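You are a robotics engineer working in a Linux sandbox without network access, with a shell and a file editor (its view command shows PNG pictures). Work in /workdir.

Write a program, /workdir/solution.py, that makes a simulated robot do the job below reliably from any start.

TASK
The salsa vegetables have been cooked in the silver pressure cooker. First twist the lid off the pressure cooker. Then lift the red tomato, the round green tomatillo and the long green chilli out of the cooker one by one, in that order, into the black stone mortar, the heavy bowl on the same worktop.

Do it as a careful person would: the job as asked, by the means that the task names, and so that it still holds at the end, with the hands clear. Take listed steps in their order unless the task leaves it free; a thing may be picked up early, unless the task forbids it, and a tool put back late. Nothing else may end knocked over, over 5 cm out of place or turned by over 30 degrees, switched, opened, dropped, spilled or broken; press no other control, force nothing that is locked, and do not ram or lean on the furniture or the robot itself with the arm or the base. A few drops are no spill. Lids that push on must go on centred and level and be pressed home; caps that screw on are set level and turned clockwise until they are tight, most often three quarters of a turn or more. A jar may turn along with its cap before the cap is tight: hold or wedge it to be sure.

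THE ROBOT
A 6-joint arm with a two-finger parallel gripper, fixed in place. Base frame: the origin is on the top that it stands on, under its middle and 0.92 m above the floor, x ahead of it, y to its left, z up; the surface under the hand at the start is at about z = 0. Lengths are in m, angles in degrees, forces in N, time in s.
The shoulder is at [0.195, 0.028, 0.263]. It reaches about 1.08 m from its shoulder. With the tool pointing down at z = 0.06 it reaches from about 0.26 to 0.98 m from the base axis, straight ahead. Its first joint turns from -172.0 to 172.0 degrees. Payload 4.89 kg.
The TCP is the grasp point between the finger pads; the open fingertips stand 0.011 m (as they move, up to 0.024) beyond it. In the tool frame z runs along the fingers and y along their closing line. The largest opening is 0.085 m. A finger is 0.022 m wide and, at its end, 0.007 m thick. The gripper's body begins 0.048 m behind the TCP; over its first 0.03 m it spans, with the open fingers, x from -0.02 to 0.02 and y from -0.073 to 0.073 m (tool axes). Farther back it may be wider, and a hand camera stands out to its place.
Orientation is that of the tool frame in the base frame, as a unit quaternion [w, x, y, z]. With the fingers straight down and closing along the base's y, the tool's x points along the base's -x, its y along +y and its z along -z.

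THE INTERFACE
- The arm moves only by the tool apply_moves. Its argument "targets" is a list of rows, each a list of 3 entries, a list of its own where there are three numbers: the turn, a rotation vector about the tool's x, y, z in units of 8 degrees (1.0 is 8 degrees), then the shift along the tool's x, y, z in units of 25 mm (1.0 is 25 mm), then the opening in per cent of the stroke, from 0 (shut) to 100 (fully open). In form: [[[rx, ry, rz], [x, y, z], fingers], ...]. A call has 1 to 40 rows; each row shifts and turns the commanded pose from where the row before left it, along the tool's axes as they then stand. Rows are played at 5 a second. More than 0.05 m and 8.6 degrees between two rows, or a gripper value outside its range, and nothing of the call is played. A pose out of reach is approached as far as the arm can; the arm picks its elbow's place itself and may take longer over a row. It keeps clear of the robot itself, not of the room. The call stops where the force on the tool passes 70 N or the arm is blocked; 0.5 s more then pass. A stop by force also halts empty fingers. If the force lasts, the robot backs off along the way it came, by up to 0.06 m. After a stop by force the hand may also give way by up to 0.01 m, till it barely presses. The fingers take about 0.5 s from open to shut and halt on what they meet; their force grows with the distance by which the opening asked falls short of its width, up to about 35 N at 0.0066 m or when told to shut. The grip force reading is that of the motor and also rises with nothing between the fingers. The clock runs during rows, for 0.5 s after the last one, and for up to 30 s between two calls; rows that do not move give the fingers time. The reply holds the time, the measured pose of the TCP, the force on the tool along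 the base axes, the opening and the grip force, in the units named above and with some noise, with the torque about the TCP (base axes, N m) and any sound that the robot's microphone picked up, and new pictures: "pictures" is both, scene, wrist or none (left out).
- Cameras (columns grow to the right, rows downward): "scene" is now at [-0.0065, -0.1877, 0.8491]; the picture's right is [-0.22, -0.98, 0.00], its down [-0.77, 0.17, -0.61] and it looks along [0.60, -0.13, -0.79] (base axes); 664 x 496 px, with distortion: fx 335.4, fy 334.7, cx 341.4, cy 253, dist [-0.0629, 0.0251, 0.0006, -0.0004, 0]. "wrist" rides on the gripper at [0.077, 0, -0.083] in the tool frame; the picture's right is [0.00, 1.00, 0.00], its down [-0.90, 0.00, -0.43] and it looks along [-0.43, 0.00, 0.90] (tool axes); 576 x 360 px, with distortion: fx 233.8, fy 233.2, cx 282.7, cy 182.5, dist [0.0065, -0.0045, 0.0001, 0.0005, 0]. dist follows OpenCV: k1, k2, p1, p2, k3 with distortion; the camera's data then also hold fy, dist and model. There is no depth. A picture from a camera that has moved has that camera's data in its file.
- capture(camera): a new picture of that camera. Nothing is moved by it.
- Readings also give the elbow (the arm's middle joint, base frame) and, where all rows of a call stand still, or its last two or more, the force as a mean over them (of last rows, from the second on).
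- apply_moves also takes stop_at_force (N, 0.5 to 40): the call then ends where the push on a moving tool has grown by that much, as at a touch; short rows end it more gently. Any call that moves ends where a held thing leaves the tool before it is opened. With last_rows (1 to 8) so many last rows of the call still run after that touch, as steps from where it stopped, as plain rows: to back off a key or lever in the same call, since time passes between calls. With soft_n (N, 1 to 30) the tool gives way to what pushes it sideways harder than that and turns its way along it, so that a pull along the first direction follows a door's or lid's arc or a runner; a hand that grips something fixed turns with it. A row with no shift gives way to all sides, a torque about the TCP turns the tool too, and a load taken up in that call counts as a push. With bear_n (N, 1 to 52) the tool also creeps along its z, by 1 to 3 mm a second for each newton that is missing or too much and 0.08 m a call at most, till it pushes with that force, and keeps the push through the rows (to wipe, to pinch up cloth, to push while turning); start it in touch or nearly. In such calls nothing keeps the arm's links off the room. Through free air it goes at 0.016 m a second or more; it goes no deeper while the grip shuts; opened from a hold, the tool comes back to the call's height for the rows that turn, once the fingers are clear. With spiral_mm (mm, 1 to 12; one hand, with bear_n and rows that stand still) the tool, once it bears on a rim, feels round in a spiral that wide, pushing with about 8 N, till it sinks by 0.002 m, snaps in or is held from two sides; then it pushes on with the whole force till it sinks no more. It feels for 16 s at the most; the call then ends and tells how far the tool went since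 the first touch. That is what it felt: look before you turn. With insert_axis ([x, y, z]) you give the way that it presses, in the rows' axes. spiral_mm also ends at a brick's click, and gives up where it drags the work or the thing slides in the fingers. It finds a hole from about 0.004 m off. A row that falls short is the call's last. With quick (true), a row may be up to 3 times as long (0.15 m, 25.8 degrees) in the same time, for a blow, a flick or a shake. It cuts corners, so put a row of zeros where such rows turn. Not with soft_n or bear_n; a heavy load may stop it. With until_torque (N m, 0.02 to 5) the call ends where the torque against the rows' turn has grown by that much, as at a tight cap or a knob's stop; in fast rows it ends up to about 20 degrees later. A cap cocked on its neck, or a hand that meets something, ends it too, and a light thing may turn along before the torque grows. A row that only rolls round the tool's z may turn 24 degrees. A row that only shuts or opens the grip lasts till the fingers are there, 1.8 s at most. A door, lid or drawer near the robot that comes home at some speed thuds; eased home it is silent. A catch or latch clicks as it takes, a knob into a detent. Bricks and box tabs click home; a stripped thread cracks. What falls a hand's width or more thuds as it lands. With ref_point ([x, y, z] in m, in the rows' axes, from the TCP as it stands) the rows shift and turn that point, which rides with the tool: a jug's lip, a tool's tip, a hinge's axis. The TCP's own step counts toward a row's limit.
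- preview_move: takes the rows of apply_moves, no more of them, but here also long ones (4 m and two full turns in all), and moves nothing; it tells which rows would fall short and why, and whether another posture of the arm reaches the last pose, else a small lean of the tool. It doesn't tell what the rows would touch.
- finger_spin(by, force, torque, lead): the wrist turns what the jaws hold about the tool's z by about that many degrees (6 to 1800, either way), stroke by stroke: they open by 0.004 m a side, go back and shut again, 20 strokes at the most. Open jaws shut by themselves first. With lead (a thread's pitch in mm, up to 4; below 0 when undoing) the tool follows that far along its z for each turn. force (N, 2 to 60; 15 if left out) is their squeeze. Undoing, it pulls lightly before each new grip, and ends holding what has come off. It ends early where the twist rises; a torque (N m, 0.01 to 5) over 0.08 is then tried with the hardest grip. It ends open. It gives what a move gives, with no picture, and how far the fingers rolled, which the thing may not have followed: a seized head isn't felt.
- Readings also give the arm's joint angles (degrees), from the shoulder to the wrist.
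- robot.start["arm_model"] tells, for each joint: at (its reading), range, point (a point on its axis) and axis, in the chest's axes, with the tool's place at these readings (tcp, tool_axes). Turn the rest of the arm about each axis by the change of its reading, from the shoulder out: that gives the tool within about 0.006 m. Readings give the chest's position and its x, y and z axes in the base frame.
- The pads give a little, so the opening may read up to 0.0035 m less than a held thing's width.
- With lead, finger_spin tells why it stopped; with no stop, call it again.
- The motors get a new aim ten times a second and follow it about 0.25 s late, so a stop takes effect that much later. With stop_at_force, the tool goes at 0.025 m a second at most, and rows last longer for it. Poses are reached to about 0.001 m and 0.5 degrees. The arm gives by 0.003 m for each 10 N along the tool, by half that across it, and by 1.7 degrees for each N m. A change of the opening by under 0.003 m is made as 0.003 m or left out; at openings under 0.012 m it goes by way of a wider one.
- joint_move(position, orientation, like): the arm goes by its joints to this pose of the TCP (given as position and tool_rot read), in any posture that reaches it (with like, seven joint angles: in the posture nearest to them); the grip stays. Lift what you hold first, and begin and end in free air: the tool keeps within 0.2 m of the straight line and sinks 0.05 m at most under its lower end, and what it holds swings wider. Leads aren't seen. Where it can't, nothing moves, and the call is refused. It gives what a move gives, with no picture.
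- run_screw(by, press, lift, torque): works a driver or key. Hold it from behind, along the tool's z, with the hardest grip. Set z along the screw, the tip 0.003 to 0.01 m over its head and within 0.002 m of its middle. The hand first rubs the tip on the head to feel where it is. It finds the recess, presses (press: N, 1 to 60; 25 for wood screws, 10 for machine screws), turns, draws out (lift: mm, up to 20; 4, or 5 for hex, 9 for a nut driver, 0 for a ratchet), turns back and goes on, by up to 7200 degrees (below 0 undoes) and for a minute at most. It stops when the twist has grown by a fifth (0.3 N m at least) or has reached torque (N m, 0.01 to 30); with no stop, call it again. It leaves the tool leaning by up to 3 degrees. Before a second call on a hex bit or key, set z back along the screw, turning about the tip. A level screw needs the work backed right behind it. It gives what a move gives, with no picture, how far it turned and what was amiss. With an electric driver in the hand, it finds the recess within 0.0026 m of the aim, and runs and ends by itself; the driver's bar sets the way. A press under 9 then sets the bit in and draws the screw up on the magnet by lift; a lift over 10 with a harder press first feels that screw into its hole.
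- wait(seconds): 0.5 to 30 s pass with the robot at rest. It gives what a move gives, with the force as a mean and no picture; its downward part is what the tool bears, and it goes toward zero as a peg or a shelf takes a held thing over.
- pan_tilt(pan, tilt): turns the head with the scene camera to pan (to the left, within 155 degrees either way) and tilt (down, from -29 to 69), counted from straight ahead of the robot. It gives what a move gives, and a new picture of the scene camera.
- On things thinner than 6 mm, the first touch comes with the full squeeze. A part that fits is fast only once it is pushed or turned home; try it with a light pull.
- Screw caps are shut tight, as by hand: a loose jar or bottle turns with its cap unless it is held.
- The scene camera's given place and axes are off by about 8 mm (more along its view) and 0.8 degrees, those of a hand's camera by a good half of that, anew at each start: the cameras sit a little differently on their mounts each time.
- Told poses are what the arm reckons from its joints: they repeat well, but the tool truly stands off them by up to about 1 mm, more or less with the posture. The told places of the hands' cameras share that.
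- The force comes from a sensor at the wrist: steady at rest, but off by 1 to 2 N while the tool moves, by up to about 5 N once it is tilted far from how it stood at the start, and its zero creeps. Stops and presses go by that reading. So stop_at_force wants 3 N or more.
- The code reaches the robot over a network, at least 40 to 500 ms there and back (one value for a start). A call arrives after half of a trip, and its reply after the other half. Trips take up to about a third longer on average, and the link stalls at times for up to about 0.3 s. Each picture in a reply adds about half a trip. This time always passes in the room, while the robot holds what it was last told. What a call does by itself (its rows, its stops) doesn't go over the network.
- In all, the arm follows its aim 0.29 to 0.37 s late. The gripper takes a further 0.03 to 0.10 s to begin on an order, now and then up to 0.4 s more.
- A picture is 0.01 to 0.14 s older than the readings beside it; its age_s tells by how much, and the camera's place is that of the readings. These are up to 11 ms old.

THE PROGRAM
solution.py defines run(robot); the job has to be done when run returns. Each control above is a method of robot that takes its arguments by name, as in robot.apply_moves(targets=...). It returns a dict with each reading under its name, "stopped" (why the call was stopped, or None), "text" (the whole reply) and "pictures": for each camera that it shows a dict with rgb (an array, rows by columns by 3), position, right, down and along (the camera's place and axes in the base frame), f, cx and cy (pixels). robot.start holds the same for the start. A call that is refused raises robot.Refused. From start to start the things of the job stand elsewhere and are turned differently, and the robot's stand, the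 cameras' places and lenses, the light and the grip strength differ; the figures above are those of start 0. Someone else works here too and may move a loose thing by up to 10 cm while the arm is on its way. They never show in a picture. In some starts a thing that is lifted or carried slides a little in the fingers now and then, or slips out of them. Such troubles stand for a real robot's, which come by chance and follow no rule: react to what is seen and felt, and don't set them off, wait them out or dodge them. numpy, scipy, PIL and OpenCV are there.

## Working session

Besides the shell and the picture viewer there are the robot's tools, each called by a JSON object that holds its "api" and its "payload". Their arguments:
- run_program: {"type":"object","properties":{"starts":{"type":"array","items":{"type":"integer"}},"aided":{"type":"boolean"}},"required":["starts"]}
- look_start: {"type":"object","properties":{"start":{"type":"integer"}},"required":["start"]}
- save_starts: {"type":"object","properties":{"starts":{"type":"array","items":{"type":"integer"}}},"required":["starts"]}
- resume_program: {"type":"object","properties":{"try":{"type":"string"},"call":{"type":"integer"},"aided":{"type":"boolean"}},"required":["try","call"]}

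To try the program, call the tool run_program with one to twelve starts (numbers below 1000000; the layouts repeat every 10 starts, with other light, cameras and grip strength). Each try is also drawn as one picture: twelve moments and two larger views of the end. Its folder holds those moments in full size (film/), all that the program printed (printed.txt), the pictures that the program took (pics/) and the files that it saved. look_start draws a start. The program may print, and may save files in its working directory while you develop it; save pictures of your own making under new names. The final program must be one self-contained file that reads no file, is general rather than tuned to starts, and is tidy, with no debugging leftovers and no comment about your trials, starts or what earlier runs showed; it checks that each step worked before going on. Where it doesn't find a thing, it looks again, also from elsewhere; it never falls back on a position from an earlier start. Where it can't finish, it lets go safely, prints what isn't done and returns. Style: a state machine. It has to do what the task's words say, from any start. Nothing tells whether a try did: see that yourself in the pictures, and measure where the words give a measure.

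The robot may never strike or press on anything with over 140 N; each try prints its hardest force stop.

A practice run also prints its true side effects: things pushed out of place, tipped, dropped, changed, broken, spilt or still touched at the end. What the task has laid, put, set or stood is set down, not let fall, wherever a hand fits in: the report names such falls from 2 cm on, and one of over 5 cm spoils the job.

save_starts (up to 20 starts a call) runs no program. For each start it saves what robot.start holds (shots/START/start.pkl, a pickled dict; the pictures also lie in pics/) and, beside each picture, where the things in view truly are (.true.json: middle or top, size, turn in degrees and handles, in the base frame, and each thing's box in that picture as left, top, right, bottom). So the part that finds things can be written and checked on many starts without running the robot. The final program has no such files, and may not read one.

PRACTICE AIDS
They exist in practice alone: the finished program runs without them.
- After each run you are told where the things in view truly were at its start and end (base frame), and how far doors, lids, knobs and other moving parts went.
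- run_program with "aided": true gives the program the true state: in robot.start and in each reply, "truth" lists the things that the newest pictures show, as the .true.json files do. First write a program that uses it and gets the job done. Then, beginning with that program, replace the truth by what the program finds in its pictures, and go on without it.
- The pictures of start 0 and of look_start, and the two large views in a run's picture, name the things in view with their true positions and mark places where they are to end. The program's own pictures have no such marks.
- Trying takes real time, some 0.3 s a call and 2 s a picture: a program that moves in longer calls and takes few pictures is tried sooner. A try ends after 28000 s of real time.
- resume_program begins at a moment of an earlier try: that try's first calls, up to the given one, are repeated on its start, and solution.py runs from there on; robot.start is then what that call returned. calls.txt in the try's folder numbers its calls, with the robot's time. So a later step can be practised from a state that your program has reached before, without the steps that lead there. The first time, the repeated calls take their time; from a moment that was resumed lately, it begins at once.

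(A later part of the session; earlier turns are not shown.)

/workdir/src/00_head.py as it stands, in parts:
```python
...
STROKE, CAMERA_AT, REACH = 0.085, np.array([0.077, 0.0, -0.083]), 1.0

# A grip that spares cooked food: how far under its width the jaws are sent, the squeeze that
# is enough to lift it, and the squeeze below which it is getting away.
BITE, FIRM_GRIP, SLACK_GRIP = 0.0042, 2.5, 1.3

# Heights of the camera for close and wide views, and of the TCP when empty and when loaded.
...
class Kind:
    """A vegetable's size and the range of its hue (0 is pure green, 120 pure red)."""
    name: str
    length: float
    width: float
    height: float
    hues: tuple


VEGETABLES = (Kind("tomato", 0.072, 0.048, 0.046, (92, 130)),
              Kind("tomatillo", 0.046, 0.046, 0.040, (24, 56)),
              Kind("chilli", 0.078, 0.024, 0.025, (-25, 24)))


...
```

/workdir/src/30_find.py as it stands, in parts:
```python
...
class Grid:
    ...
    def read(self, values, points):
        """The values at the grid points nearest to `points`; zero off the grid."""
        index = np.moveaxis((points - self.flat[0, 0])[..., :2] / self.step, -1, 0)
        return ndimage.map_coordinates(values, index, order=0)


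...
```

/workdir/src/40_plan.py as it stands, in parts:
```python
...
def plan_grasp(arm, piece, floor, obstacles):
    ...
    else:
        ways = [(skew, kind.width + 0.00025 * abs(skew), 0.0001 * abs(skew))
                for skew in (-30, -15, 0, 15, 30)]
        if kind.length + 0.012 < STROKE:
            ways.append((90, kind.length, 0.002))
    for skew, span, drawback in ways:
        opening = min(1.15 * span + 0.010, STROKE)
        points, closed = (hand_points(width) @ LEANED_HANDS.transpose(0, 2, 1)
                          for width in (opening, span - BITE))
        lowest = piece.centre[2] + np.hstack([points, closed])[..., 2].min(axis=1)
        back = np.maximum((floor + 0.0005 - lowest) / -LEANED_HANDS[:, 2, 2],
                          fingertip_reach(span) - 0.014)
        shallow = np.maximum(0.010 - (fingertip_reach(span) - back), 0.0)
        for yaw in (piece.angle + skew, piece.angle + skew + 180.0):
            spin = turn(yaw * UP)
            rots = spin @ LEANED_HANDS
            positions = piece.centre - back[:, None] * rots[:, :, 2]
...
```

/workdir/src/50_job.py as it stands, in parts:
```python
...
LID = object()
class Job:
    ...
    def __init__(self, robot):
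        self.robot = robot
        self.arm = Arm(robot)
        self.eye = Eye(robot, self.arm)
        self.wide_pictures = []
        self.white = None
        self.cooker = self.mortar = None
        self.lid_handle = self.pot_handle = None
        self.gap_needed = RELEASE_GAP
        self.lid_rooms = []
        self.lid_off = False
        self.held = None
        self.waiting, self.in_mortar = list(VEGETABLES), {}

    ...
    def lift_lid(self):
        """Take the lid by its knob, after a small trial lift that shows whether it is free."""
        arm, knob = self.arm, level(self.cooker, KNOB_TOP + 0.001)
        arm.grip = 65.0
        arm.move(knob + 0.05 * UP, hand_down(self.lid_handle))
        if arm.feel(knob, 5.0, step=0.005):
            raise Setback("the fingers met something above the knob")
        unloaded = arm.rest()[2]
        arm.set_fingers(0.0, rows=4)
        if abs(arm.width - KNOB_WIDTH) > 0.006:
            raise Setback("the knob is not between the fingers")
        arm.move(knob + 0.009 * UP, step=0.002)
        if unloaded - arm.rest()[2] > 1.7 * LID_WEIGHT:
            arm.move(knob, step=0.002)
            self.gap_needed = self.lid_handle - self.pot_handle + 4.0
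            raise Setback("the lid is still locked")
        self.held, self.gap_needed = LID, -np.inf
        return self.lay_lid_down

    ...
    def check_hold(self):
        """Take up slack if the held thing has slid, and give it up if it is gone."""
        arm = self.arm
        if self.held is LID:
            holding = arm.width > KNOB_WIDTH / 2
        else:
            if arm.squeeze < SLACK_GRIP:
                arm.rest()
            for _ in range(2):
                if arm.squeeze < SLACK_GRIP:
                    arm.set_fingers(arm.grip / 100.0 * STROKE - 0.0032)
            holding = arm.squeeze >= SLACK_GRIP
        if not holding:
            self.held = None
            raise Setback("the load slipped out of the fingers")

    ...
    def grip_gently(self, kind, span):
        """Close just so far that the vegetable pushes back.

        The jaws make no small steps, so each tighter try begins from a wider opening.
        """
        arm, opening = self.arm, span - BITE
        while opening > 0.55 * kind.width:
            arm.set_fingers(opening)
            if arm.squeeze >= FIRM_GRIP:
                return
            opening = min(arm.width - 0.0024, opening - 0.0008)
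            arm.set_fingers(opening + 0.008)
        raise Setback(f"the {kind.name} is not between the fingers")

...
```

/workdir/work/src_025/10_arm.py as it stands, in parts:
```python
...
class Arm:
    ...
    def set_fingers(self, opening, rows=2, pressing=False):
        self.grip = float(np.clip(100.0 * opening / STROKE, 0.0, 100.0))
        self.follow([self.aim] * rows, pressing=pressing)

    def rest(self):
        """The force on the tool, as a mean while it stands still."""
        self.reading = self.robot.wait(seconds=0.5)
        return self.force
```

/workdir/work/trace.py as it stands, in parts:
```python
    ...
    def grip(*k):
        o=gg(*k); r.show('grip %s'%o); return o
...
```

```bash
cd /workdir; ls runs | head -80 | tr '\n' ' '; grep -n "def grip_gently" -A22 work/src_025/50_job.py; grep -n "FIRM\|SLACK" work/src_025/00_head.py; for d in runs/02[3-5]_*; do echo $d; grep -h "  grip\|plan_grasp" $d/printed.txt | cut -c1-150; done | head -120
```

```text
002_start1 003_start0 004_start0 005_start0 006_start4 007_start4 008_start4 009_start4 010_start4 011_start4 012_start4 013_start4 014_start4 015_start4 016_start0 016_start1 016_start4 016_start5 017_start4 018_start0 018_start1 019_start1 019_start5 020_start2 020_start3 020_start6 020_start7 020_start8 020_start9 021_start3 022_start3 023_start2 023_start3 024_start0 024_start1 024_start2 024_start3 025_start10 025_start11 025_start12 025_start13 025_start14 025_start15 025_start4 025_start5 025_start6 025_start7 025_start8 025_start9 026_start9 027_start9 028_start9 029_start9 030_start9 031_start5 032_start12 033_start12 034_start9 035_start9 036_start9 037_start9 038_start12 039_start9 040_start9 041_start9 042_start9 043_start12 044_start9 045_start9 046_start9 047_start9 048_start20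 048_start21 048_start9 235:    def grip_gently(self, kind):
236-        """Close in small steps until the vegetable pushes back; False if it is not there."""
237-        arm = self.arm
238-        while arm.squeeze < GENTLE_GRIP:
239-            opening = arm.grip / 100.0 * STROKE - 0.0032
240-            if opening < 0.55 * kind.width:
241-                return False
242-            arm.set_fingers(opening, rows=1)
243-        return True
244-
245-    # ---- the vegetables
246-
247-    def fetch(self):
248-        """Look into the pot for the next vegetable and lift it out."""
249-        kind = self.waiting[0]
250-        for swing in (0.0, 40.0):
251-            self.cooker, picture = self.centre_on(find_open_pot, "open pot", self.cooker,
252-                                                  bearing(self.cooker) + swing)
253-            pieces = find_pieces(picture, self.white, self.cooker, POT_WALL[0][0], POT_FLOOR)
254-            if kind in pieces:
255-                return self.pick(pieces, POT_FLOOR, [vessel(self.cooker, POT_WALL)])
256-        return self.search_worktop
257-
runs/023_start2
    plan_grasp ('tomato', [0.4838, -0.4456, 0.029], 49, [0.4838, -0.4456, 0.029], [[7.0, 8.0, -0.0], 139.0], 0.085, 0.0084)
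   grip True 125.0 [0.4841, -0.4456, 0.0308] [-1.1, 1.0, 4.7] 0.0675 8.5
    plan_grasp ('tomatillo', [0.5194, -0.4805, 0.026], 103, [0.5197, -0.4808, 0.0304], [[4.0, 3.0, -0.0], -47.0], 0.064, 0.0122)
   grip True 179.6 [0.5184, -0.4809, 0.0317] [-0.2, 0.0, 1.2] 0.0429 12.1
    plan_grasp ('chilli', [0.5467, -0.5109, 0.0185], 57, [0.5426, -0.5083, 0.0366], [[-8.0, -13.0, 0.0], -123.0], 0.041999999999999996, 0.008)
   grip True 234.2 [0.5431, -0.5085, 0.0376] [0.5, -0.7, 1.3] 0.0226 7.5
   grip False 310.8 [0.8471, 0.0553, 0.1503] [-0.6, 0.0, 1.1] 0.0164 0.1
runs/023_start3
runs/024_start0
    plan_grasp ('tomato', [0.451, -0.4046, 0.029], 46, [0.451, -0.4046, 0.029], [[7.0, 7.0, -0.0], 136.0], 0.085, 0.0078)
   grip True 156.6 [0.4511, -0.4053, 0.0292] [-0.2, 0.2, 2.3] 0.0661 7.3
   grip True 161.4 [0.4512, -0.4056, 0.0377] [-0.3, -0.6, -0.2] 0.0623 14.0
    plan_grasp ('tomatillo', [0.4838, -0.4404, 0.026], 91, [0.484, -0.4407, 0.0304], [[4.0, 3.0, -0.0], -59.0], 0.064, 0.0085)
   grip True 232.5 [0.4831, -0.4398, 0.0312] [0.0, 0.5, 3.3] 0.042 11.1
    plan_grasp ('chilli', [0.5094, -0.474, 0.0185], 53, [0.5056, -0.4711, 0.0366], [[-9.0, -12.0, 0.0], -127.0], 0.041999999999999996, 0.0087)
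   grip True 300.2 [0.5058, -0.4718, 0.0361] [-0.6, -0.1, 0.6] 0.0224 11.2
runs/024_start1
    plan_grasp ('tomato', [0.4831, -0.4437, 0.029], 48, [0.4831, -0.4437, 0.029], [[7.0, 7.0, -0.0], 138.0], 0.085, 0.0076)
   grip True 130.4 [0.4834, -0.4448, 0.0306] [-1.2, 0.0, 3.1] 0.0673 9.2
    plan_grasp ('tomatillo', [0.5177, -0.479, 0.026], 97, [0.5179, -0.4793, 0.0304], [[4.0, 3.0, -0.0], -53.0], 0.064, 0.009)
   grip True 188.5 [0.5192, -0.4786, 0.0305] [-0.4, -0.2, 0.5] 0.042 10.5
    plan_grasp ('chilli', [0.5439, -0.5111, 0.0185], 55, [0.5399, -0.5083, 0.0366], [[-9.0, -12.0, 0.0], -125.0], 0.041999999999999996, 0.0085)
   grip True 245.4 [0.5395, -0.5081, 0.0373] [-0.2, 0.2, 0.7] 0.0224 11.8
runs/024_start2
    plan_grasp ('tomato', [0.4846, -0.4442, 0.029], 49, [0.4846, -0.4442, 0.029], [[7.0, 8.0, -0.0], 139.0], 0.085, 0.0079)
   grip True 129.7 [0.4843, -0.4455, 0.029] [-0.2, 0.4, 1.9] 0.0675 8.4
    plan_grasp ('tomatillo', [0.5195, -0.4794, 0.026], 99, [0.5198, -0.4797, 0.0304], [[4.0, 3.0, -0.0], -51.0], 0.064, 0.0113)
   grip True 187.2 [0.5191, -0.4795, 0.0309] [-0.1, 0.1, 1.5] 0.0433 10.6
    plan_grasp ('chilli', [0.5454, -0.5114, 0.0185], 55, [0.5414, -0.5086, 0.0366], [[-9.0, -12.0, 0.0], -125.0], 0.041999999999999996, 0.0091)
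   grip True 242.9 [0.5413, -0.5084, 0.0362] [0.6, -0.7, 1.0] 0.0226 7.2
runs/024_start3
    plan_grasp ('tomato', [0.4536, -0.402, 0.029], 47, [0.4536, -0.402, 0.029], [[7.0, 7.0, -0.0], 137.0], 0.085, 0.0069)
   grip True 139.4 [0.4555, -0.4026, 0.0289] [-0.6, -0.2, 4.3] 0.0676 8.6
    plan_grasp ('tomatillo', [0.4864, -0.4383, 0.026], 91, [0.4866, -0.4386, 0.0304], [[4.0, 3.0, -0.0], -59.0], 0.064, 0.0083)
   grip True 202.6 [0.4857, -0.4383, 0.0317] [0.1, 0.2, 3.6] 0.0424 9.8
    plan_grasp ('chilli', [0.5109, -0.4723, 0.0185], 53, [0.507, -0.4694, 0.0366], [[-9.0, -12.0, 0.0], -127.0], 0.041999999999999996, 0.0082)
   grip True 263.9 [0.5057, -0.4695, 0.0375] [0.3, 0.9, 0.2] 0.0224 9.7
runs/025_start10
    plan_grasp ('tomato', [0.4554, -0.3986, 0.029], 45, [0.4554, -0.3986, 0.029], [[7.0, 7.0, -0.0], 135.0], 0.085, 0.0073)
   grip True 134.8 [0.4574, -0.399, 0.0284] [0.0, -0.4, 2.7] 0.066 8.0
   grip True 139.0 [0.4569, -0.3985, 0.0573] [-0.3, -0.9, -0.1] 0.064 8.8
    plan_grasp ('tomatillo', [0.488, -0.4355, 0.026], 93, [0.4883, -0.4358, 0.0304], [[4.0, 3.0, -0.0], -57.0], 0.064, 0.0101)
   grip True 196.7 [0.4889, -0.4354, 0.0315] [-0.5, -0.4, 1.2] 0.0424 15.7
    plan_grasp ('chilli', [0.512, -0.4681, 0.0185], 52, [0.5081, -0.4652, 0.0366], [[-9.0, -12.0, 0.0], -128.0], 0.041999999999999996, 0.0089)
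   grip True 258.7 [0.5087, -0.4647, 0.0369] [-0.4, 0.4, -0.9] 0.0224 8.8
runs/025_start11
    plan_grasp ('tomato', [0.4846, -0.4437, 0.029], 49, [0.4846, -0.4437, 0.029], [[7.0, 8.0, -0.0], 139.0], 0.085, 0.0078)
   grip True 146.8 [0.4844, -0.4443, 0.029] [-1.0, 0.6, 3.3] 0.064 8.1
    plan_grasp ('tomatillo', [0.5189, -0.4788, 0.026], 94, [0.5191, -0.4791, 0.0304], [[4.0, 3.0, -0.0], -56.0], 0.064, 0.0084)
   grip True 212.8 [0.5198, -0.4776, 0.0313] [-0.8, 0.4, 2.7] 0.0424 12.2
    plan_grasp ('chilli', [0.5458, -0.5098, 0.0185], 55, [0.5418, -0.5071, 0.0366], [[-9.0, -12.0, 0.0], -125.0], 0.041999999999999996, 0.0078)
   grip True 275.9 [0.5409, -0.5067, 0.0377] [-1.4, -0.6, -0.5] 0.0224 8.6
runs/025_start12
    plan_grasp ('tomato', [0.4898, -0.433, 0.029], -135, [0.4898, -0.433, 0.029], [[9.0, 5.0, -0.0], 134.0], 0.085, 0.0087)
   grip True 138.3 [0.4897, -0.4348, 0.0287] [0.2, 0.7, 4.4] 0.0673 9.2
    plan_grasp ('tomatillo', [0.5212, -0.4702, 0.026], 92, [0.5214, -0.4705, 0.0304], [[4.0, 3.0, -0.0], -58.0], 0.064, 0.0101)
   grip True 201.4 [0.5213, -0.4692, 0.0315] [0.1, -0.1, 0.6] 0.0425 13.5
    plan_grasp ('chilli', [0.5461, -0.5034, 0.0185], 51, [0.5423, -0.5004, 0.0366], [[-9.0, -12.0, 0.0], -129.0], 0.041999999999999996, 0.0075)
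   grip True 261.4 [0.5426, -0.5007, 0.0367] [0.4, -0.8, 0.8] 0.0224 9.6
runs/025_start13
    plan_grasp ('tomato', [0.4562, -0.3981, 0.029], -136, [0.4562, -0.3981, 0.029], [[7.0, 7.0, -0.0], 134.0], 0.085, 0.008)
   grip True 145.4 [0.4563, -0.3981, 0.0306] [0.6, -0.3, 5.0] 0.0672 10.6
    plan_grasp ('tomatillo', [0.4882, -0.4359, 0.026], 97, [0.4884, -0.4362, 0.0304], [[4.0, 3.0, -0.0], -53.0], 0.064, 0.0112)
   grip True 210.9 [0.489, -0.4357, 0.0305] [0.0, 0.0, 1.5] 0.0417 11.8
    plan_grasp ('chilli', [0.5129, -0.4683, 0.0185], 51, [0.5092, -0.4653, 0.0366], [[-9.0, -12.0, 0.0], -129.0], 0.041999999999999996, 0.008)
   grip True 274.1 [0.5075, -0.4654, 0.0366] [-0.3, -0.6, 0.7] 0.0224 10.1
runs/025_start14
    plan_grasp ('tomato', [0.4836, -0.3752, 0.029], 49, [0.4836, -0.3752, 0.029], [[9.0, 6.0, -0.0], 139.0], 0.085, 0.0085)
   grip True 139.5 [0.483, -0.3749, 0.0302] [-0.2, 0.1, 4.4] 0.0675 8.4
    plan_grasp ('tomatillo', [0.5185, -0.4106, 0.026], 99, [0.5187, -0.4108, 0.0304], [[4.0, 3.0, -0.0], -51.0], 0.064, 0.0105)
   grip True 200.2 [0.5191, -0.4107, 0.032] [-0.5, 0.3, 1.0] 0.0428 12.6
    plan_grasp ('chilli', [0.5454, -0.4414, 0.0185], 55, [0.5414, -0.4387, 0.0366], [[-9.0, -12.0, 0.0], -125.0], 0.041999999999999996, 0.0072)
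   grip True 260.1 [0.5413, -0.4386, 0.0374] [-0.1, 0.5, 0.0] 0.0224 7.9
runs/025_start15
    plan_grasp ('tomato', [0.4117, -0.3757, 0.029], 48, [0.4117, -0.3757, 0.029], [[7.0, 7.0, -0.0], 138.0], 0.085, 0.0079)
   grip True 129.5 [0.4117, -0.3754, 0.0307] [-0.5, -0.1, 5.3] 0.0676 9.8
    plan_grasp ('tomatillo', [0.4462, -0.4118, 0.026], 100, [0.4465, -0.4121, 0.0304], [[4.0, 3.0, -0.0], -50.0], 0.064, 0.0116)
   grip True 189.6 [0.4462, -0.4122, 0.0312] [-0.4, -0.4, 1.0] 0.0428 11.0
    plan_grasp ('chilli', [0.4722, -0.4439, 0.0185], 55, [0.4682, -0.4411, 0.0366], [[-9.0, -12.0, 0.0], -125.0], 0.041999999999999996, 0.0078)
   grip True 251.4 [0.4668, -0.4415, 0.0369] [1.1, -0.3, 0.1] 0.0224 8.3
runs/025_start4
    plan_grasp ('tomato', [0.4914, -0.3652, 0.029], 45, [0.4914, -0.3652, 0.029], [[7.0, 7.0, -0.0], 135.0], 0.085, 0.0069)
    plan_grasp ('tomato', [0.4913, -0.3649, 0.029], 45, [0.4913, -0.3649, 0.029], [[9.0, 5.0, -0.0], 135.0], 0.085, 0.0084)
    plan_grasp ('tomato', [0.4913, -0.3653, 0.029], 45, [0.4913, -0.3653, 0.029], [[7.0, 7.0, -0.0], 135.0], 0.085, 0.007)
    plan_grasp ('tomato', [0.4914, -0.3652, 0.029], -135, [0.4914, -0.3652, 0.029], [[9.0, 5.0, -0.0], 135.0], 0.085, 0.0087)
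    plan_grasp ('tomato', [0.4913, -0.3649, 0.029], -135, [0.4913, -0.3649, 0.029], [[9.0, 5.0, -0.0], 135.0], 0.085, 0.0079)
    plan_grasp ('tomato', [0.4917, -0.3652, 0.029], -135, [0.4917, -0.3652, 0.029], [[9.0, 5.0, -0.0], 134.0], 0.085, 0.0082)
   grip True 305.2 [0.4905, -0.3658, 0.0307] [-0.2, -0.3, 2.0] 0.068 7.1
    plan_grasp ('tomatillo', [0.5239, -0.4027, 0.026], 92, [0.5241, -0.4031, 0.0304], [[4.0, 3.0, -0.0], -58.0], 0.064, 0.0098)
   grip True 369.5 [0.5226, -0.4028, 0.031] [-0.1, 0.0, -0.1] 0.0413 10.8
   grip True 398.1 [0.8535, 0.1345, 0.0744] [0.0, -0.5, -0.5] 0.038 10.0
    plan_grasp ('chilli', [0.5472, -0.4361, 0.0185], 51, [0.5434, -0.433, 0.0366], [[-9.0, -12.0, 0.0], -129.0], 0.041999999999999996, 0.0083)
   grip True 434.8 [0.5421, -0.4317, 0.0359] [-0.3, -0.4, 0.3] 0.022 9.7
runs/025_start5
    plan_grasp ('tomato', [0.4131, -0.3763, 0.029], 51, [0.4131, -0.3763, 0.029], [[6.0, 8.0, -0.0], 141.0], 0.085, 0.007)
   grip True 154.2 [0.4138, -0.3761, 0.031] [-0.3, 0.1, 4.2] 0.067 13.5
    plan_grasp ('tomatillo', [0.4487, -0.4105, 0.026], 100, [0.4489, -0.4108, 0.0304], [[4.0, 3.0, -0.0], -50.0], 0.064, 0.0109)
   grip True 212.1 [0.4481, -0.41, 0.032] [-0.3, -0.5, 1.3] 0.0428 11.5
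    plan_grasp ('chilli', [0.4758, -0.4418, 0.0185], 57, [0.4718, -0.4392, 0.0366], [[-8.0, -13.0, 0.0], -123.0], 0.041999999999999996, 0.0081)
   grip True 270.1 [0.47, -0.4387, 0.0364] [-0.2, 0.1, 0.7] 0.0223 7.9
runs/025_start6
    plan_grasp ('tomato', [0.4162, -0.3693, 0.029], 48, [0.4162, -0.3693, 0.029], [[9.0, 5.0, -0.0], 138.0], 0.085, 0.0081)
   grip True 140.0 [0.4161, -0.3713, 0.0303] [1.8, 0.9, 5.4] 0.0675 8.9
    plan_grasp ('tomatillo', [0.45, -0.4057, 0.026], 99, [0.4503, -0.406, 0.0304], [[4.0, 3.0, -0.0], -51.0], 0.064, 0.0104)
   grip True 200.7 [0.451, -0.4068, 0.0313] [-0.4, 0.4, 1.9] 0.0429 13.5
    plan_grasp ('chilli', [0.4756, -0.4362, 0.0185], 54, [0.4717, -0.4333, 0.0366], [[-9.0, -12.0, 0.0], -126.0], 0.041999999999999996, 0.007)
   grip True 261.8 [0.4707, -0.4343, 0.0372] [1.1, -0.7, 0.2] 0.0224 9.4
runs/025_start7
    plan_grasp ('tomato', [0.4504, -0.4061, 0.029], 48, [0.4504, -0.4061, 0.029], [[9.0, 5.0, -0.0], 138.0], 0.085, 0.0088)
   grip True 146.9 [0.4504, -0.4064, 0.0303] [-0.5, 1.2, 4.0] 0.0677 7.6
    plan_grasp ('tomatillo', [0.4845, -0.4424, 0.026], 92, [0.4847, -0.4427, 0.0304], [[4.0, 3.0, -0.0], -58.0], 0.064, 0.0072)
   grip True 213.1 [0.4852, -0.4428, 0.0313] [-0.1, 0.4, 3.8] 0.0425 11.4
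    plan_grasp ('chilli', [0.5092, -0.4754, 0.0185], 54, [0.5053, -0.4726, 0.0366], [[-9.0, -12.0, 0.0], -126.0], 0.041999999999999996, 0.0076)
   grip True 278.8 [0.5045, -0.4718, 0.0369] [1.2, -0.6, 1.7] 0.0223 9.0
runs/025_start8
    plan_grasp ('tomato', [0.4836, -0.4427, 0.029], 49, [0.4836, -0.4427, 0.029], [[9.0, 6.0, -0.0], 139.0], 0.085, 0.0078)
   grip True 151.6 [0.4835, -0.4437, 0.0302] [0.1, -0.9, 2.2] 0.0675 8.0
    plan_grasp ('tomatillo', [0.5186, -0.4778, 0.026], 96, [0.5188, -0.4781, 0.0304], [[4.0, 3.0, -0.0], -54.0], 0.064, 0.0094)
   grip True 214.6 [0.5192, -0.4776, 0.0315] [0.4, -0.6, 0.9] 0.0429 10.2
```

View /workdir/runs/048_start20/film.png

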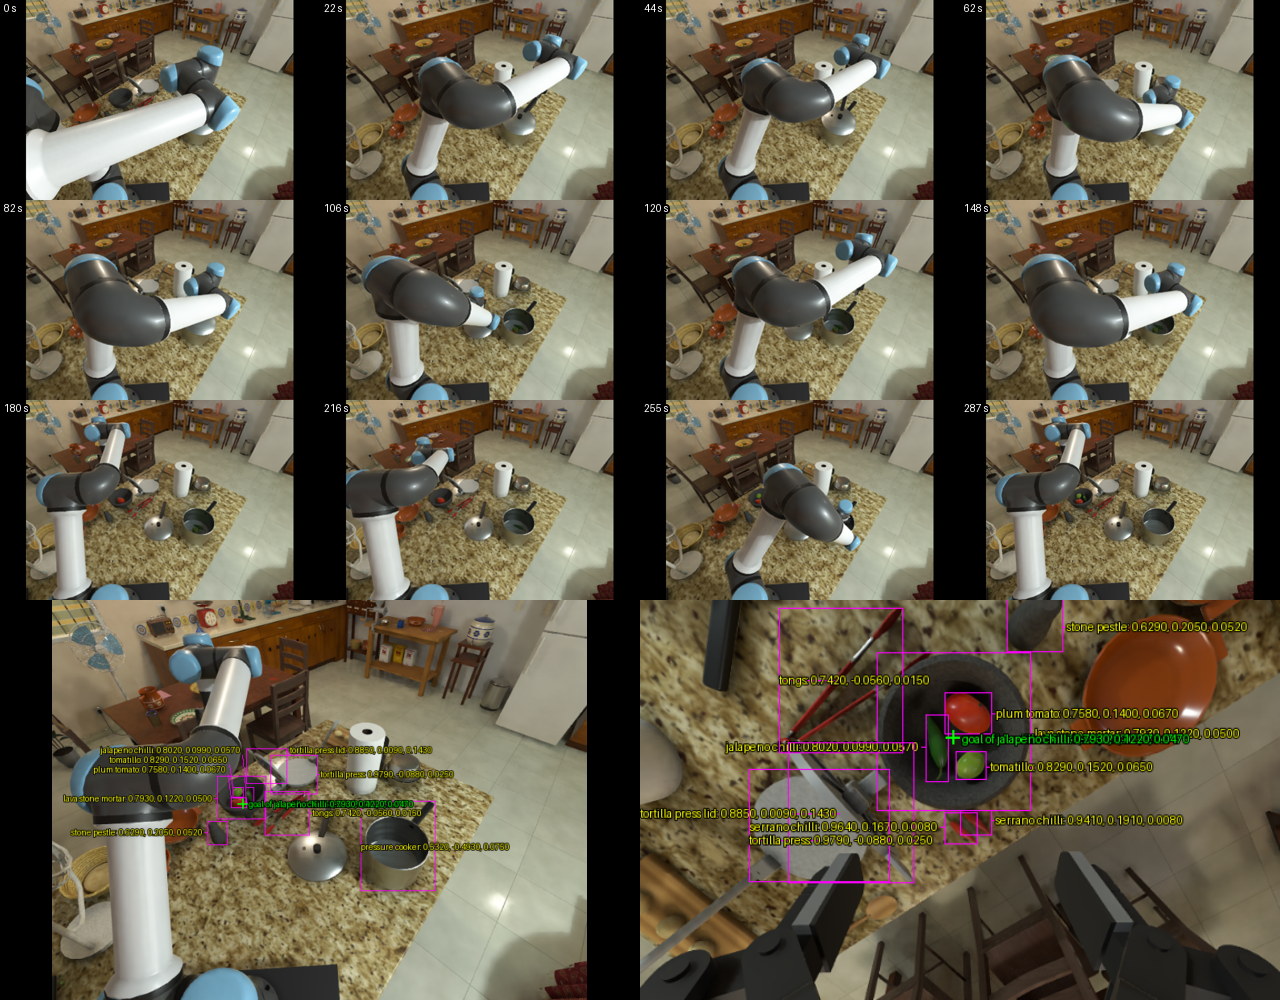

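```bash
cd /workdir; for s in 9 20 21; do echo == $s; grep " g 0.0 " runs/048_start$s/trace.txt | cut -c1-140; grep "  grip " runs/048_start$s/trace.txt; done; sed -n '/> fetch/,$p' runs/048_start21/trace.txt | grep "apply" | awk '{print $1,$6,$(NF-1),$NF}' | tr '\n' ';' | cut -c1-1800; echo; cat work/exp_grip.py; for d in runs/02[6-9]_* runs/03* runs/04[0-3]*; do echo $d $(grep -c . $d/printed.txt); done | tr '\n' ' '; ls runs/048_start20; sed -n 50,60p runs/048_start20/calls.txt | cut -c1-150
```

```text
== 9
     #15 apply rows 3 g 0.0  30.4 [0.5813, -0.5369, 0.1492] [5.0, 1.2, 7.4] 0.032 44.1  
     #16 apply rows 15 g 0.0  34.2 [0.5979, -0.5176, 0.1513] [-4.4, -7.7, 10.5] 0.0333 29.4  
     #39 apply rows 4 g 0.0  81.0 [0.4852, -0.4334, 0.2073] [1.2, 1.2, 0.9] 0.028 44.4  
     #40 apply rows 6 g 0.0  82.9 [0.4849, -0.4332, 0.2158] [0.7, 0.0, -5.3] 0.028 44.8  
     #42 apply rows 4 g 0.0  85.7 [0.4849, -0.4334, 0.2515] [0.2, -0.2, -5.7] 0.028 45.1  
     #43 apply rows 15 g 0.0  89.5 [0.4808, -0.1493, 0.2507] [0.7, -0.4, -4.9] 0.028 44.5  
     #44 apply rows 33 g 0.0 {'stop_at_force': 10.0} 96.9 [0.4816, -0.1499, 0.0852] [0.4, -0.4, -5.4] 0.028 44.6  
     #45 apply rows 21 g 0.0 {'stop_at_force': 8.0} 101.1 [0.4815, -0.1498, 0.0563] [0.5, -0.4, -4.4] 0.028 45.0 stopped in row 18: the forc
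   grip None 131.3 [0.4559, -0.401, 0.0314] [0.1, 0.8, 3.6] 0.0688 5.1
   grip None 173.6 [0.4879, -0.4375, 0.0339] [0.4, 0.3, 1.3] 0.0432 7.6
   grip None 229.2 [0.5081, -0.4691, 0.0363] [0.6, 0.2, 2.9] 0.0225 10.3
== 20
     #15 apply rows 3 g 0.0  33.3 [0.5813, -0.5368, 0.1491] [5.7, 4.0, 8.1] 0.032 32.0  
     #16 apply rows 15 g 0.0  37.2 [0.5966, -0.518, 0.1493] [-4.3, -6.5, 4.2] 0.034 18.6  
     #39 apply rows 4 g 0.0  88.8 [0.4803, -0.4391, 0.2076] [-0.5, 0.5, 1.6] 0.028 32.4  
     #40 apply rows 6 g 0.0  91.0 [0.4799, -0.4388, 0.2145] [0.3, -0.6, -5.5] 0.028 33.0  
     #42 apply rows 4 g 0.0  94.1 [0.4797, -0.4392, 0.2509] [-0.7, 0.1, -5.8] 0.028 33.0  
     #43 apply rows 14 g 0.0  98.0 [0.5373, -0.1778, 0.2509] [-0.1, -0.8, -5.4] 0.028 32.7  
     #44 apply rows 33 g 0.0 {'stop_at_force': 10.0} 105.6 [0.5373, -0.1779, 0.0862] [0.2, -0.4, -5.2] 0.028 32.6  
     #45 apply rows 21 g 0.0 {'stop_at_force': 8.0} 110.1 [0.5373, -0.1777, 0.0563] [-0.1, -0.3, -4.6] 0.028 32.6 stopped in row 18: the for
   grip None 142.7 [0.4494, -0.409, 0.0298] [0.5, 0.0, 2.8] 0.0696 3.4
   grip None 203.7 [0.4835, -0.4434, 0.0332] [0.3, 0.2, 0.2] 0.0432 2.6
   grip None 252.6 [0.5049, -0.4719, 0.0342] [0.1, 0.1, -0.9] 0.0224 9.1
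== 21
     #15 apply rows 3 g 0.0  29.2 [0.6183, -0.5743, 0.1491] [4.9, 4.4, 8.0] 0.032 29.3  
     #16 apply rows 15 g 0.0  32.9 [0.6334, -0.5543, 0.1485] [-4.0, -6.1, 6.8] 0.0337 16.3  
     #40 apply rows 4 g 0.0  79.1 [0.515, -0.4779, 0.2076] [-0.2, 2.9, 1.1] 0.0281 29.9  
     #41 apply rows 6 g 0.0  81.0 [0.5152, -0.4785, 0.2149] [-0.8, 0.0, -6.0] 0.0281 29.9  
     #43 apply rows 4 g 0.0  83.5 [0.5148, -0.4784, 0.2518] [-1.4, 0.2, -6.0] 0.0281 29.6  
     #44 apply rows 14 g 0.0  87.0 [0.4524, -0.2169, 0.251] [-1.0, -0.2, -5.6] 0.0281 30.1  
     #45 apply rows 33 g 0.0 {'stop_at_force': 10.0} 94.2 [0.4526, -0.2172, 0.0867] [-0.7, -0.4, -5.5] 0.0281 29.8  
     #46 apply rows 21 g 0.0 {'stop_at_force': 8.0} 98.5 [0.4524, -0.2167, 0.0565] [-0.6, -0.4, -4.6] 0.0281 29.8 stopped in row 18: the for
   grip None 127.7 [0.4836, -0.4489, 0.0316] [-0.6, -0.5, 1.9] 0.0697 3.3
   grip None 183.5 [0.5189, -0.4838, 0.0318] [-0.6, -0.5, 1.8] 0.0439 3.3
   grip None 240.5 [0.5399, -0.5136, 0.0348] [-0.9, 0.9, 0.6] 0.0229 7.3
#52 85.0 0.0851 0.0;#54 85.0 0.0851 0.1;#55 85.0 0.0851 0.1;#56 85.0 0.0851 0.0;#57 85.0 0.0851 0.0;#58 67.8 0.0697 3.3;#59 67.8 0.0697 2.5;#60 67.8 0.0697 2.4;#61 67.8 0.0697 2.8;#63 67.8 0.0697 2.4;#64 67.8 0.0697 2.3;#65 67.8 0.0697 2.3;#66 67.8 tool chan;#67 79.7 0.0799 0.1;#68 79.7 0.0799 0.1;#69 79.7 0.0799 0.1;#70 85.0 0.0851 0.1;#72 85.0 0.0851 0.0;#73 85.0 0.0851 0.1;#75 62.9 0.0632 0.0;#76 62.9 0.0632 0.1;#77 62.9 0.0632 0.1;#78 62.9 0.0632 0.1;#79 41.8 0.0439 3.3;#80 41.8 0.0439 3.1;#81 41.8 0.0439 3.3;#82 41.8 0.0439 3.1;#84 41.8 0.0439 3.7;#85 41.8 0.0439 2.9;#86 41.8 0.0439 3.0;#87 41.8 tool chan;#88 53.9 0.054 0.1;#89 53.9 0.054 0.0;#90 53.9 0.054 0.0;#91 85.0 0.0851 0.0;#93 85.0 0.0851 0.0;#95 37.6 0.0373 0.0;#96 37.6 0.0373 0.1;#97 37.6 0.0373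 0.2;#98 37.6 0.0373 0.1;#99 37.6 0.0373 0.0;#100 19.8 0.0229 7.3;#101 19.8 0.0229 7.1;#102 19.8 0.0229 6.7;#103 19.8 0.0229 7.3;#105 19.8 0.0223 5.9;#106 19.8 0.0223 6.4;#107 19.8 0.0223 6.1;#108 19.8 tool chan;#109 32.0 0.032 0.0;#110 32.0 0.0324 0.1;#111 32.0 0.0324 0.1;#112 85.0 0.0851 0.0;



def run(robot):
    arm=Arm(robot)
    t=[arm.reading['clock']]
    def show(tag):
        r=arm.reading
        p=robot.capture(camera='wrist'); off=None
        for x in p.get('truth') or []:
            if x['name']=='plum tomato': off=np.round((np.array(x['centre'])-arm.position)@arm.rot*1e3,1).tolist(),round(wrap(x['yaw']-lean_and_yaw(arm.rot)[1])),x['tilt']
        print(tag,'%.1f'%(r['clock']-t[0]),r['position'][2],r['ft_force'],'w',r['width'],'g',r['grip_force'],(r['stopped'] or '')[:40],off); t[0]=r['clock']
    arm.set_fingers(0.074,rows=1)
    arm.set_fingers(0.0678,rows=1); show('67.8')
    if arm.squeeze<2:
        w=arm.width
        arm.set_fingers(w+0.004,rows=1)
        arm.set_fingers(w-0.0022,rows=1); show('again')
    g=arm.aim
    for k in range(3):
        arm.follow(arm.line(arm.aim[0]+0.03*UP,step=0.006)); show('up')
        arm.follow(arm.line(level(arm.aim[0],0.26),step=0.02)); show('up')
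        p=arm.aim[0]
        arm.follow(arm.line([0.6,-0.3,0.26],hand_down(10.),step=0.02,spin=6)); show('over')
        arm.follow(arm.line([0.75,0.1,0.26],hand_down(10.),step=0.02,spin=6)); show('over')
        arm.follow(arm.line(p,g[1],step=0.02,spin=6)); show('back')
        if arm.squeeze<0.5: break
        arm.follow(arm.line(g[0]+0.003*UP,step=0.01)); show('down')
runs/026_start9 29 runs/027_start9 23 runs/028_start9 0 runs/029_start9 0 runs/030_start9 0 runs/031_start5 15 runs/032_start12 15 runs/033_start12 31 runs/034_start9 29 runs/035_start9 22 runs/036_start9 10 runs/037_start9 15 runs/038_start12 20 runs/039_start9 12 runs/040_start9 8 runs/041_start9 18 runs/042_start9 12 runs/043_start12 19 calls.txt
film
film.png
log.pkl
mount.pkl
pics
printed.txt
solution.py
trace.txt
50 120.2 s capture
51 122.5 s apply_moves
52 122.8 s capture
53 129.6 s apply_moves
54 131.5 s apply_moves
55 138.9 s apply_moves
56 141.1 s apply_moves
57 142.7 s apply_moves
58 144.7 s apply_moves
59 147.9 s apply_moves
60 149.9 s apply_moves
```

```bash
cd /workdir; cp -r src work/src_048; python - <<'E'
import re
def sub(f,a,b):
    s=open(f).read(); assert s.count(a)==1,(f,a,s.count(a)); open(f,'w').write(s.replace(a,b))
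sub('src/00_head.py','''# A grip that spares cooked food: how far under its width the jaws are sent, the squeeze that
# is enough to lift it, and the squeeze below which it is getting away.
BITE, FIRM_GRIP, SLACK_GRIP = 0.0042, 2.5, 1.3
''','''# The full squeeze of the strongest jaws, and the squeeze below which the jaws hold nothing.
STRONG_GRIP, SLACK_GRIP = 44.0, 1.3
''')
sub('src/00_head.py','''    """A vegetable's size and the range of its hue (0 is pure green, 120 pure red)."""
    name: str
    length: float
    width: float
    height: float
    hues: tuple


VEGETABLES = (Kind("tomato", 0.072, 0.048, 0.046, (92, 130)),
              Kind("tomatillo", 0.046, 0.046, 0.040, (24, 56)),
              Kind("chilli", 0.078, 0.024, 0.025, (-25, 24)))
''','''    """A vegetable's size, the range of its hue (0 is pure green, 120 pure red) and its grip.

    `bite` is how far under its width the strongest jaws may be sent without harming it, and
    `firm` is the squeeze that is enough to lift it.
    """
    name: str
    length: float
    width: float
    height: float
    hues: tuple
    bite: float
    firm: float


VEGETABLES = (Kind("tomato", 0.072, 0.048, 0.046, (92, 130), 0.0042, 2.6),
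              Kind("tomatillo", 0.046, 0.046, 0.040, (24, 56), 0.0044, 5.0),
              Kind("chilli", 0.078, 0.024, 0.025, (-25, 24), 0.0033, 5.0))
''')
sub('src/40_plan.py','(opening, span - BITE))','(opening, span - kind.bite))')
sub('src/50_job.py','''        self.held = None
        self.waiting,''','''        self.held, self.full_grip = None, STRONG_GRIP
        self.waiting,''')
sub('src/50_job.py','''        self.held, self.gap_needed = LID, -np.inf
''','''        self.held, self.full_grip, self.gap_needed = LID, arm.squeeze, -np.inf
''')
sub('src/50_job.py','''            if arm.squeeze < SLACK_GRIP:
                arm.rest()
            for _ in range(2):
                if arm.squeeze < SLACK_GRIP:
                    arm.set_fingers(arm.grip / 100.0 * STROKE - 0.0032)
''','''            least = self.held.kind.firm / 2
            if arm.squeeze < least:
                arm.rest()
            for _ in range(2):
                if arm.squeeze < least:
                    arm.set_fingers(arm.grip / 100.0 * STROKE - 0.0032)
''')
sub('src/50_job.py','''        arm, opening = self.arm, span - BITE
        while opening > 0.55 * kind.width:
            arm.set_fingers(opening)
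            if arm.squeeze >= FIRM_GRIP:
                return
            opening = min(arm.width - 0.0024, opening - 0.0008)
            arm.set_fingers(opening + 0.008)
''','''        arm = self.arm
        opening = span - kind.bite * np.clip(STRONG_GRIP / self.full_grip, 1.0, 1.45)
        while opening > 0.55 * kind.width:
            arm.set_fingers(opening)
            if arm.squeeze >= kind.firm:
                return
            opening -= 0.0010 if arm.squeeze > SLACK_GRIP else 0.0024
            arm.set_fingers(opening + 0.008)
''')
E
./mk.sh; grep -l "slipped" runs/0[12]*/printed.txt runs/048*/printed.txt; grep -H "Setback" runs/02[0-5]*/printed.txt | cut -c1-150
```

```text
runs/023_start2/printed.txt
runs/023_start3/printed.txt
runs/025_start4/printed.txt
runs/048_start20/printed.txt
runs/048_start9/printed.txt
runs/023_start2/printed.txt:Setback in 'deliver': the load did not come to rest where it should.
runs/023_start2/printed.txt:Setback in 'deliver': the load did not come to rest where it should.
runs/023_start2/printed.txt:Setback in 'deliver': the load did not come to rest where it should.
runs/023_start2/printed.txt:Setback in 'deliver': the load did not come to rest where it should.
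runs/023_start2/printed.txt:Setback in 'deliver': the load did not come to rest where it should.
runs/023_start2/printed.txt:Setback in 'deliver': the load slipped out of the fingers.
runs/023_start3/printed.txt:Setback in 'lay_lid_down': the load slipped out of the fingers.
runs/023_start3/printed.txt:Setback in 'lay_lid_down': the load did not come to rest where it should.
runs/023_start3/printed.txt:Setback in 'lay_lid_down': the load did not come to rest where it should.
runs/023_start3/printed.txt:Setback in 'lay_lid_down': the load did not come to rest where it should.
runs/023_start3/printed.txt:Setback in 'lay_lid_down': the load did not come to rest where it should.
runs/023_start3/printed.txt:Setback in 'lay_lid_down': the load did not come to rest where it should.
runs/023_start3/printed.txt:Setback in 'lay_lid_down': the load did not come to rest where it should.
runs/023_start3/printed.txt:Setback in 'lay_lid_down': the load did not come to rest where it should.
runs/023_start3/printed.txt:Setback in 'lay_lid_down': the load did not come to rest where it should.
runs/023_start3/printed.txt:Setback in 'lay_lid_down': the load did not come to rest where it should.
runs/023_start3/printed.txt:Setback in 'lay_lid_down': the load did not come to rest where it should.
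runs/023_start3/printed.txt:Setback in 'lay_lid_down': the load did not come to rest where it should.
runs/023_start3/printed.txt:Setback in 'lay_lid_down': the load did not come to rest where it should.
runs/023_start3/printed.txt:Setback in 'lay_lid_down': the load did not come to rest where it should.
runs/025_start15/printed.txt:Setback in 'deliver': the mortar is not below the hand.
runs/025_start15/printed.txt:Setback in 'deliver': the mortar is not below the hand.
runs/025_start15/printed.txt:Setback in 'deliver': the mortar is not below the hand.
runs/025_start15/printed.txt:Setback in 'deliver': the mortar is not below the hand.
runs/025_start15/printed.txt:Setback in 'deliver': the mortar is not below the hand.
runs/025_start15/printed.txt:Setback in 'deliver': the mortar is not below the hand.
runs/025_start15/printed.txt:Setback in 'deliver': the mortar is not below the hand.
runs/025_start15/printed.txt:Setback in 'deliver': the mortar is not below the hand.
runs/025_start15/printed.txt:Setback in 'deliver': the mortar is not below the hand.
runs/025_start15/printed.txt:Setback in 'deliver': the mortar is not below the hand.
runs/025_start15/printed.txt:Setback in 'deliver': the mortar is not below the hand.
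runs/025_start15/printed.txt:Setback in 'deliver': the mortar is not below the hand.
runs/025_start15/printed.txt:Setback in 'deliver': the mortar is not below the hand.
runs/025_start4/printed.txt:Setback in 'lay_lid_down': the load slipped out of the fingers.
runs/025_start4/printed.txt:Setback in 'fetch': the hand met something on its way down to the tomato.
runs/025_start4/printed.txt:Setback in 'fetch': the hand met something on its way down to the tomato.
runs/025_start4/printed.txt:Setback in 'fetch': the hand met something on its way down to the tomato.
runs/025_start4/printed.txt:Setback in 'fetch': the hand met something on its way down to the tomato.
runs/025_start4/printed.txt:Setback in 'fetch': the hand met something on its way down to the tomato.
```

{"api": "run_program", "payload": {"starts": [20,22,23,24,25,26], "aided": false}}

```text
start 20: the program ran to its end; ended at 304 s after 113 calls; force stops 0; side effects: none; picture: runs/049_start20/film.png
truly, at the start (base frame, m): pressure cooker middle [0.534, -0.491, 0.075], turned 45.0 degrees; lava stone mortar middle [0.793, 0.122, 0.05], turned -45.0 degrees; pressure cooker lid middle [0.53, -0.488, 0.178], turned 45.0 degrees
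truly, at the end (base frame, m): pressure cooker middle [0.532, -0.493, 0.075], turned 44.0 degrees; plum tomato middle [0.798, 0.14, 0.067], turned -45.0 degrees; lava stone mortar middle [0.793, 0.122, 0.05], turned -45.0 degrees; tomatillo middle [0.778, 0.091, 0.064], turned 154.0 degrees; jalapeno chilli middle [0.745, 0.116, 0.054], turned -96.0 degrees; tortilla press lid middle [0.885, 0.009, 0.143], turned to 112.0 degrees (shut 0.0, open 112.0); serrano chilli middle [0.941, 0.191, 0.008], turned 61.0 degrees; serrano chilli middle [0.964, 0.167, 0.008], turned 53.0 degrees; stone pestle middle [0.629, 0.205, 0.052], turned 45.0 degrees; tongs middle [0.742, -0.056, 0.015], turned 135.0 degrees; tortilla press middle [0.979, -0.088, 0.025], turned 45.0 degrees
truly, parts that move: tortilla press lid turns from 0 (shut) to 112 (open) degrees: 112 at the start, 112 to 112 on the way, 112 at the end
Done: the lid is off and the tomato, tomatillo and chilli are in the mortar.

start 22: the program ran to its end; ended at 301 s after 117 calls; force stops 0; side effects: none; picture: runs/049_start22/film.png
truly, at the start (base frame, m): pressure cooker middle [0.569, -0.527, 0.075], turned 45.0 degrees; lava stone mortar middle [0.838, 0.073, 0.05], turned -43.0 degrees; stone pestle middle [0.665, 0.17, 0.052], turned 45.0 degrees
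truly, at the end (base frame, m): pressure cooker middle [0.567, -0.527, 0.075], turned 43.0 degrees; plum tomato middle [0.818, 0.062, 0.067], turned -58.0 degrees; lava stone mortar middle [0.838, 0.073, 0.05], turned -43.0 degrees; tomatillo middle [0.854, 0.098, 0.064], turned 144.0 degrees; jalapeno chilli middle [0.874, 0.048, 0.057], turned -131.0 degrees; tortilla press lid middle [0.921, -0.026, 0.143], turned to 112.0 degrees (shut 0.0, open 112.0); stone pestle middle [0.665, 0.17, 0.052], turned 45.0 degrees; serrano chilli middle [0.977, 0.155, 0.008], turned 61.0 degrees; serrano chilli middle [1.0, 0.131, 0.008], turned 53.0 degrees; tongs middle [0.777, -0.091, 0.015], turned 135.0 degrees; tortilla press middle [1.014, -0.123, 0.025], turned 45.0 degrees
truly, parts that move: tortilla press lid turns from 0 (shut) to 112 (open) degrees: 112 at the start, 109.8 to 112 on the way, 112 at the end; tortilla press lever turns from 0 (shut) to 135 (open) degrees: 135 at the start, 135 to 135 on the way, 135 at the end
Setback in 'deliver': the load did not come to rest where it should.
Done: the lid is off and the tomato, tomatillo and chilli are in the mortar.

start 23: the program ran to its end; ended at 268 s after 112 calls; force stops 0; side effects: none; picture: runs/049_start23/film.png
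truly, at the start (base frame, m): pressure cooker middle [0.534, -0.491, 0.075], turned 45.0 degrees; lava stone mortar middle [0.795, 0.118, 0.05], turned 139.0 degrees; pressure cooker lid middle [0.53, -0.488, 0.178], turned 45.0 degrees
truly, at the end (base frame, m): pressure cooker middle [0.534, -0.491, 0.075], turned 43.0 degrees; plum tomato middle [0.775, 0.13, 0.067], turned -120.0 degrees; lava stone mortar middle [0.795, 0.118, 0.05], turned 139.0 degrees; tomatillo middle [0.827, 0.113, 0.064], turned 87.0 degrees; jalapeno chilli middle [0.792, 0.074, 0.057], turned 171.0 degrees; tortilla press lid middle [0.885, 0.009, 0.143], turned to 112.0 degrees (shut 0.0, open 112.0); serrano chilli middle [0.941, 0.191, 0.008], turned 61.0 degrees; serrano chilli middle [0.964, 0.167, 0.008], turned 53.0 degrees; stone pestle middle [0.629, 0.205, 0.052], turned 45.0 degrees; tongs middle [0.742, -0.056, 0.015], turned 135.0 degrees; tortilla press middle [0.979, -0.088, 0.025], turned 45.0 degrees
truly, parts that move: tortilla press lid turns from 0 (shut) to 112 (open) degrees: 112 at the start, 112 to 112 on the way, 112 at the end
Done: the lid is off and the tomato, tomatillo and chilli are in the mortar.

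start 24: the program ran to its end; ended at 323 s after 116 calls; force stops 0; side effects: none; picture: runs/049_start24/film.png
truly, at the start (base frame, m): pressure cooker middle [0.569, -0.456, 0.075], turned 45.0 degrees; lava stone mortar middle [0.828, 0.152, 0.05], turned 47.0 degrees; pressure cooker lid middle [0.565, -0.452, 0.178], turned 45.0 degrees
truly, at the end (base frame, m): pressure cooker middle [0.567, -0.457, 0.075], turned 43.0 degrees; plum tomato middle [0.809, 0.158, 0.067], turned -113.0 degrees; lava stone mortar middle [0.828, 0.152, 0.05], turned 47.0 degrees; tomatillo middle [0.859, 0.151, 0.064], turned 79.0 degrees; jalapeno chilli middle [0.831, 0.109, 0.057], turned 178.0 degrees; tortilla press lid middle [0.921, 0.044, 0.143], turned to 112.0 degrees (shut 0.0, open 112.0); stone pestle middle [0.665, 0.24, 0.052], turned 45.0 degrees; serrano chilli middle [0.977, 0.226, 0.008], turned 61.0 degrees; serrano chilli middle [1.0, 0.202, 0.008], turned 53.0 degrees; tongs middle [0.777, -0.02, 0.015], turned 135.0 degrees; tortilla press middle [1.014, -0.052, 0.025], turned 45.0 degrees
truly, parts that move: tortilla press lid turns from 0 (shut) to 112 (open) degrees: 112 at the start, 112 to 112 on the way, 112 at the end
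Done: the lid is off and the tomato, tomatillo and chilli are in the mortar.

start 25: the program ran to its end; ended at 286 s after 114 calls; force stops 0; side effects: none; picture: runs/049_start25/film.png
truly, at the start (base frame, m): pressure cooker middle [0.498, -0.456, 0.075], turned 45.0 degrees; lava stone mortar middle [0.757, 0.146, 0.05], turned 144.0 degrees; pressure cooker lid middle [0.495, -0.452, 0.178], turned 45.0 degrees
truly, at the end (base frame, m): pressure cooker middle [0.497, -0.458, 0.075], turned 45.0 degrees; plum tomato middle [0.738, 0.152, 0.067], turned -112.0 degrees; lava stone mortar middle [0.757, 0.146, 0.05], turned 144.0 degrees; tomatillo middle [0.781, 0.119, 0.064], turned 73.0 degrees; jalapeno chilli middle [0.78, 0.171, 0.057], turned 131.0 degrees; tortilla press lid middle [0.85, 0.044, 0.143], turned to 112.0 degrees (shut 0.0, open 112.0); serrano chilli middle [0.906, 0.226, 0.008], turned 61.0 degrees; serrano chilli middle [0.929, 0.202, 0.008], turned 53.0 degrees; stone pestle middle [0.594, 0.24, 0.052], turned 45.0 degrees; tongs middle [0.707, -0.02, 0.015], turned 135.0 degrees; tortilla press middle [0.943, -0.052, 0.025], turned 45.0 degrees
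truly, parts that move: tortilla press lid turns from 0 (shut) to 112 (open) degrees: 112 at the start, 112 to 112 on the way, 112 at the end
Done: the lid is off and the tomato, tomatillo and chilli are in the mortar.

start 26: the program ran to its end; ended at 280 s after 114 calls; force stops 0; side effects: none; picture: runs/049_start26/film.png
truly, at the start (base frame, m): pressure cooker middle [0.498, -0.456, 0.075], turned 45.0 degrees; lava stone mortar middle [0.761, 0.158, 0.05], turned -137.0 degrees; pressure cooker lid middle [0.495, -0.452, 0.178], turned 45.0 degrees
truly, at the end (base frame, m): pressure cooker middle [0.497, -0.455, 0.075], turned 42.0 degrees; plum tomato middle [0.742, 0.165, 0.067], turned -114.0 degrees; lava stone mortar middle [0.761, 0.158, 0.05], turned -137.0 degrees; tomatillo middle [0.793, 0.156, 0.064], turned 87.0 degrees; jalapeno chilli middle [0.764, 0.115, 0.057], turned 177.0 degrees; tortilla press lid middle [0.85, 0.044, 0.143], turned to 112.0 degrees (shut 0.0, open 112.0); serrano chilli middle [0.906, 0.226, 0.008], turned 61.0 degrees; serrano chilli middle [0.929, 0.202, 0.008], turned 53.0 degrees; stone pestle middle [0.594, 0.24, 0.052], turned 45.0 degrees; tongs middle [0.707, -0.02, 0.015], turned 135.0 degrees; tortilla press middle [0.943, -0.052, 0.025], turned 45.0 degrees
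truly, parts that move: tortilla press lid turns from 0 (shut) to 112 (open) degrees: 112 at the start, 112 to 112 on the way, 112 at the end
Done: the lid is off and the tomato, tomatillo and chilli are in the mortar.
```

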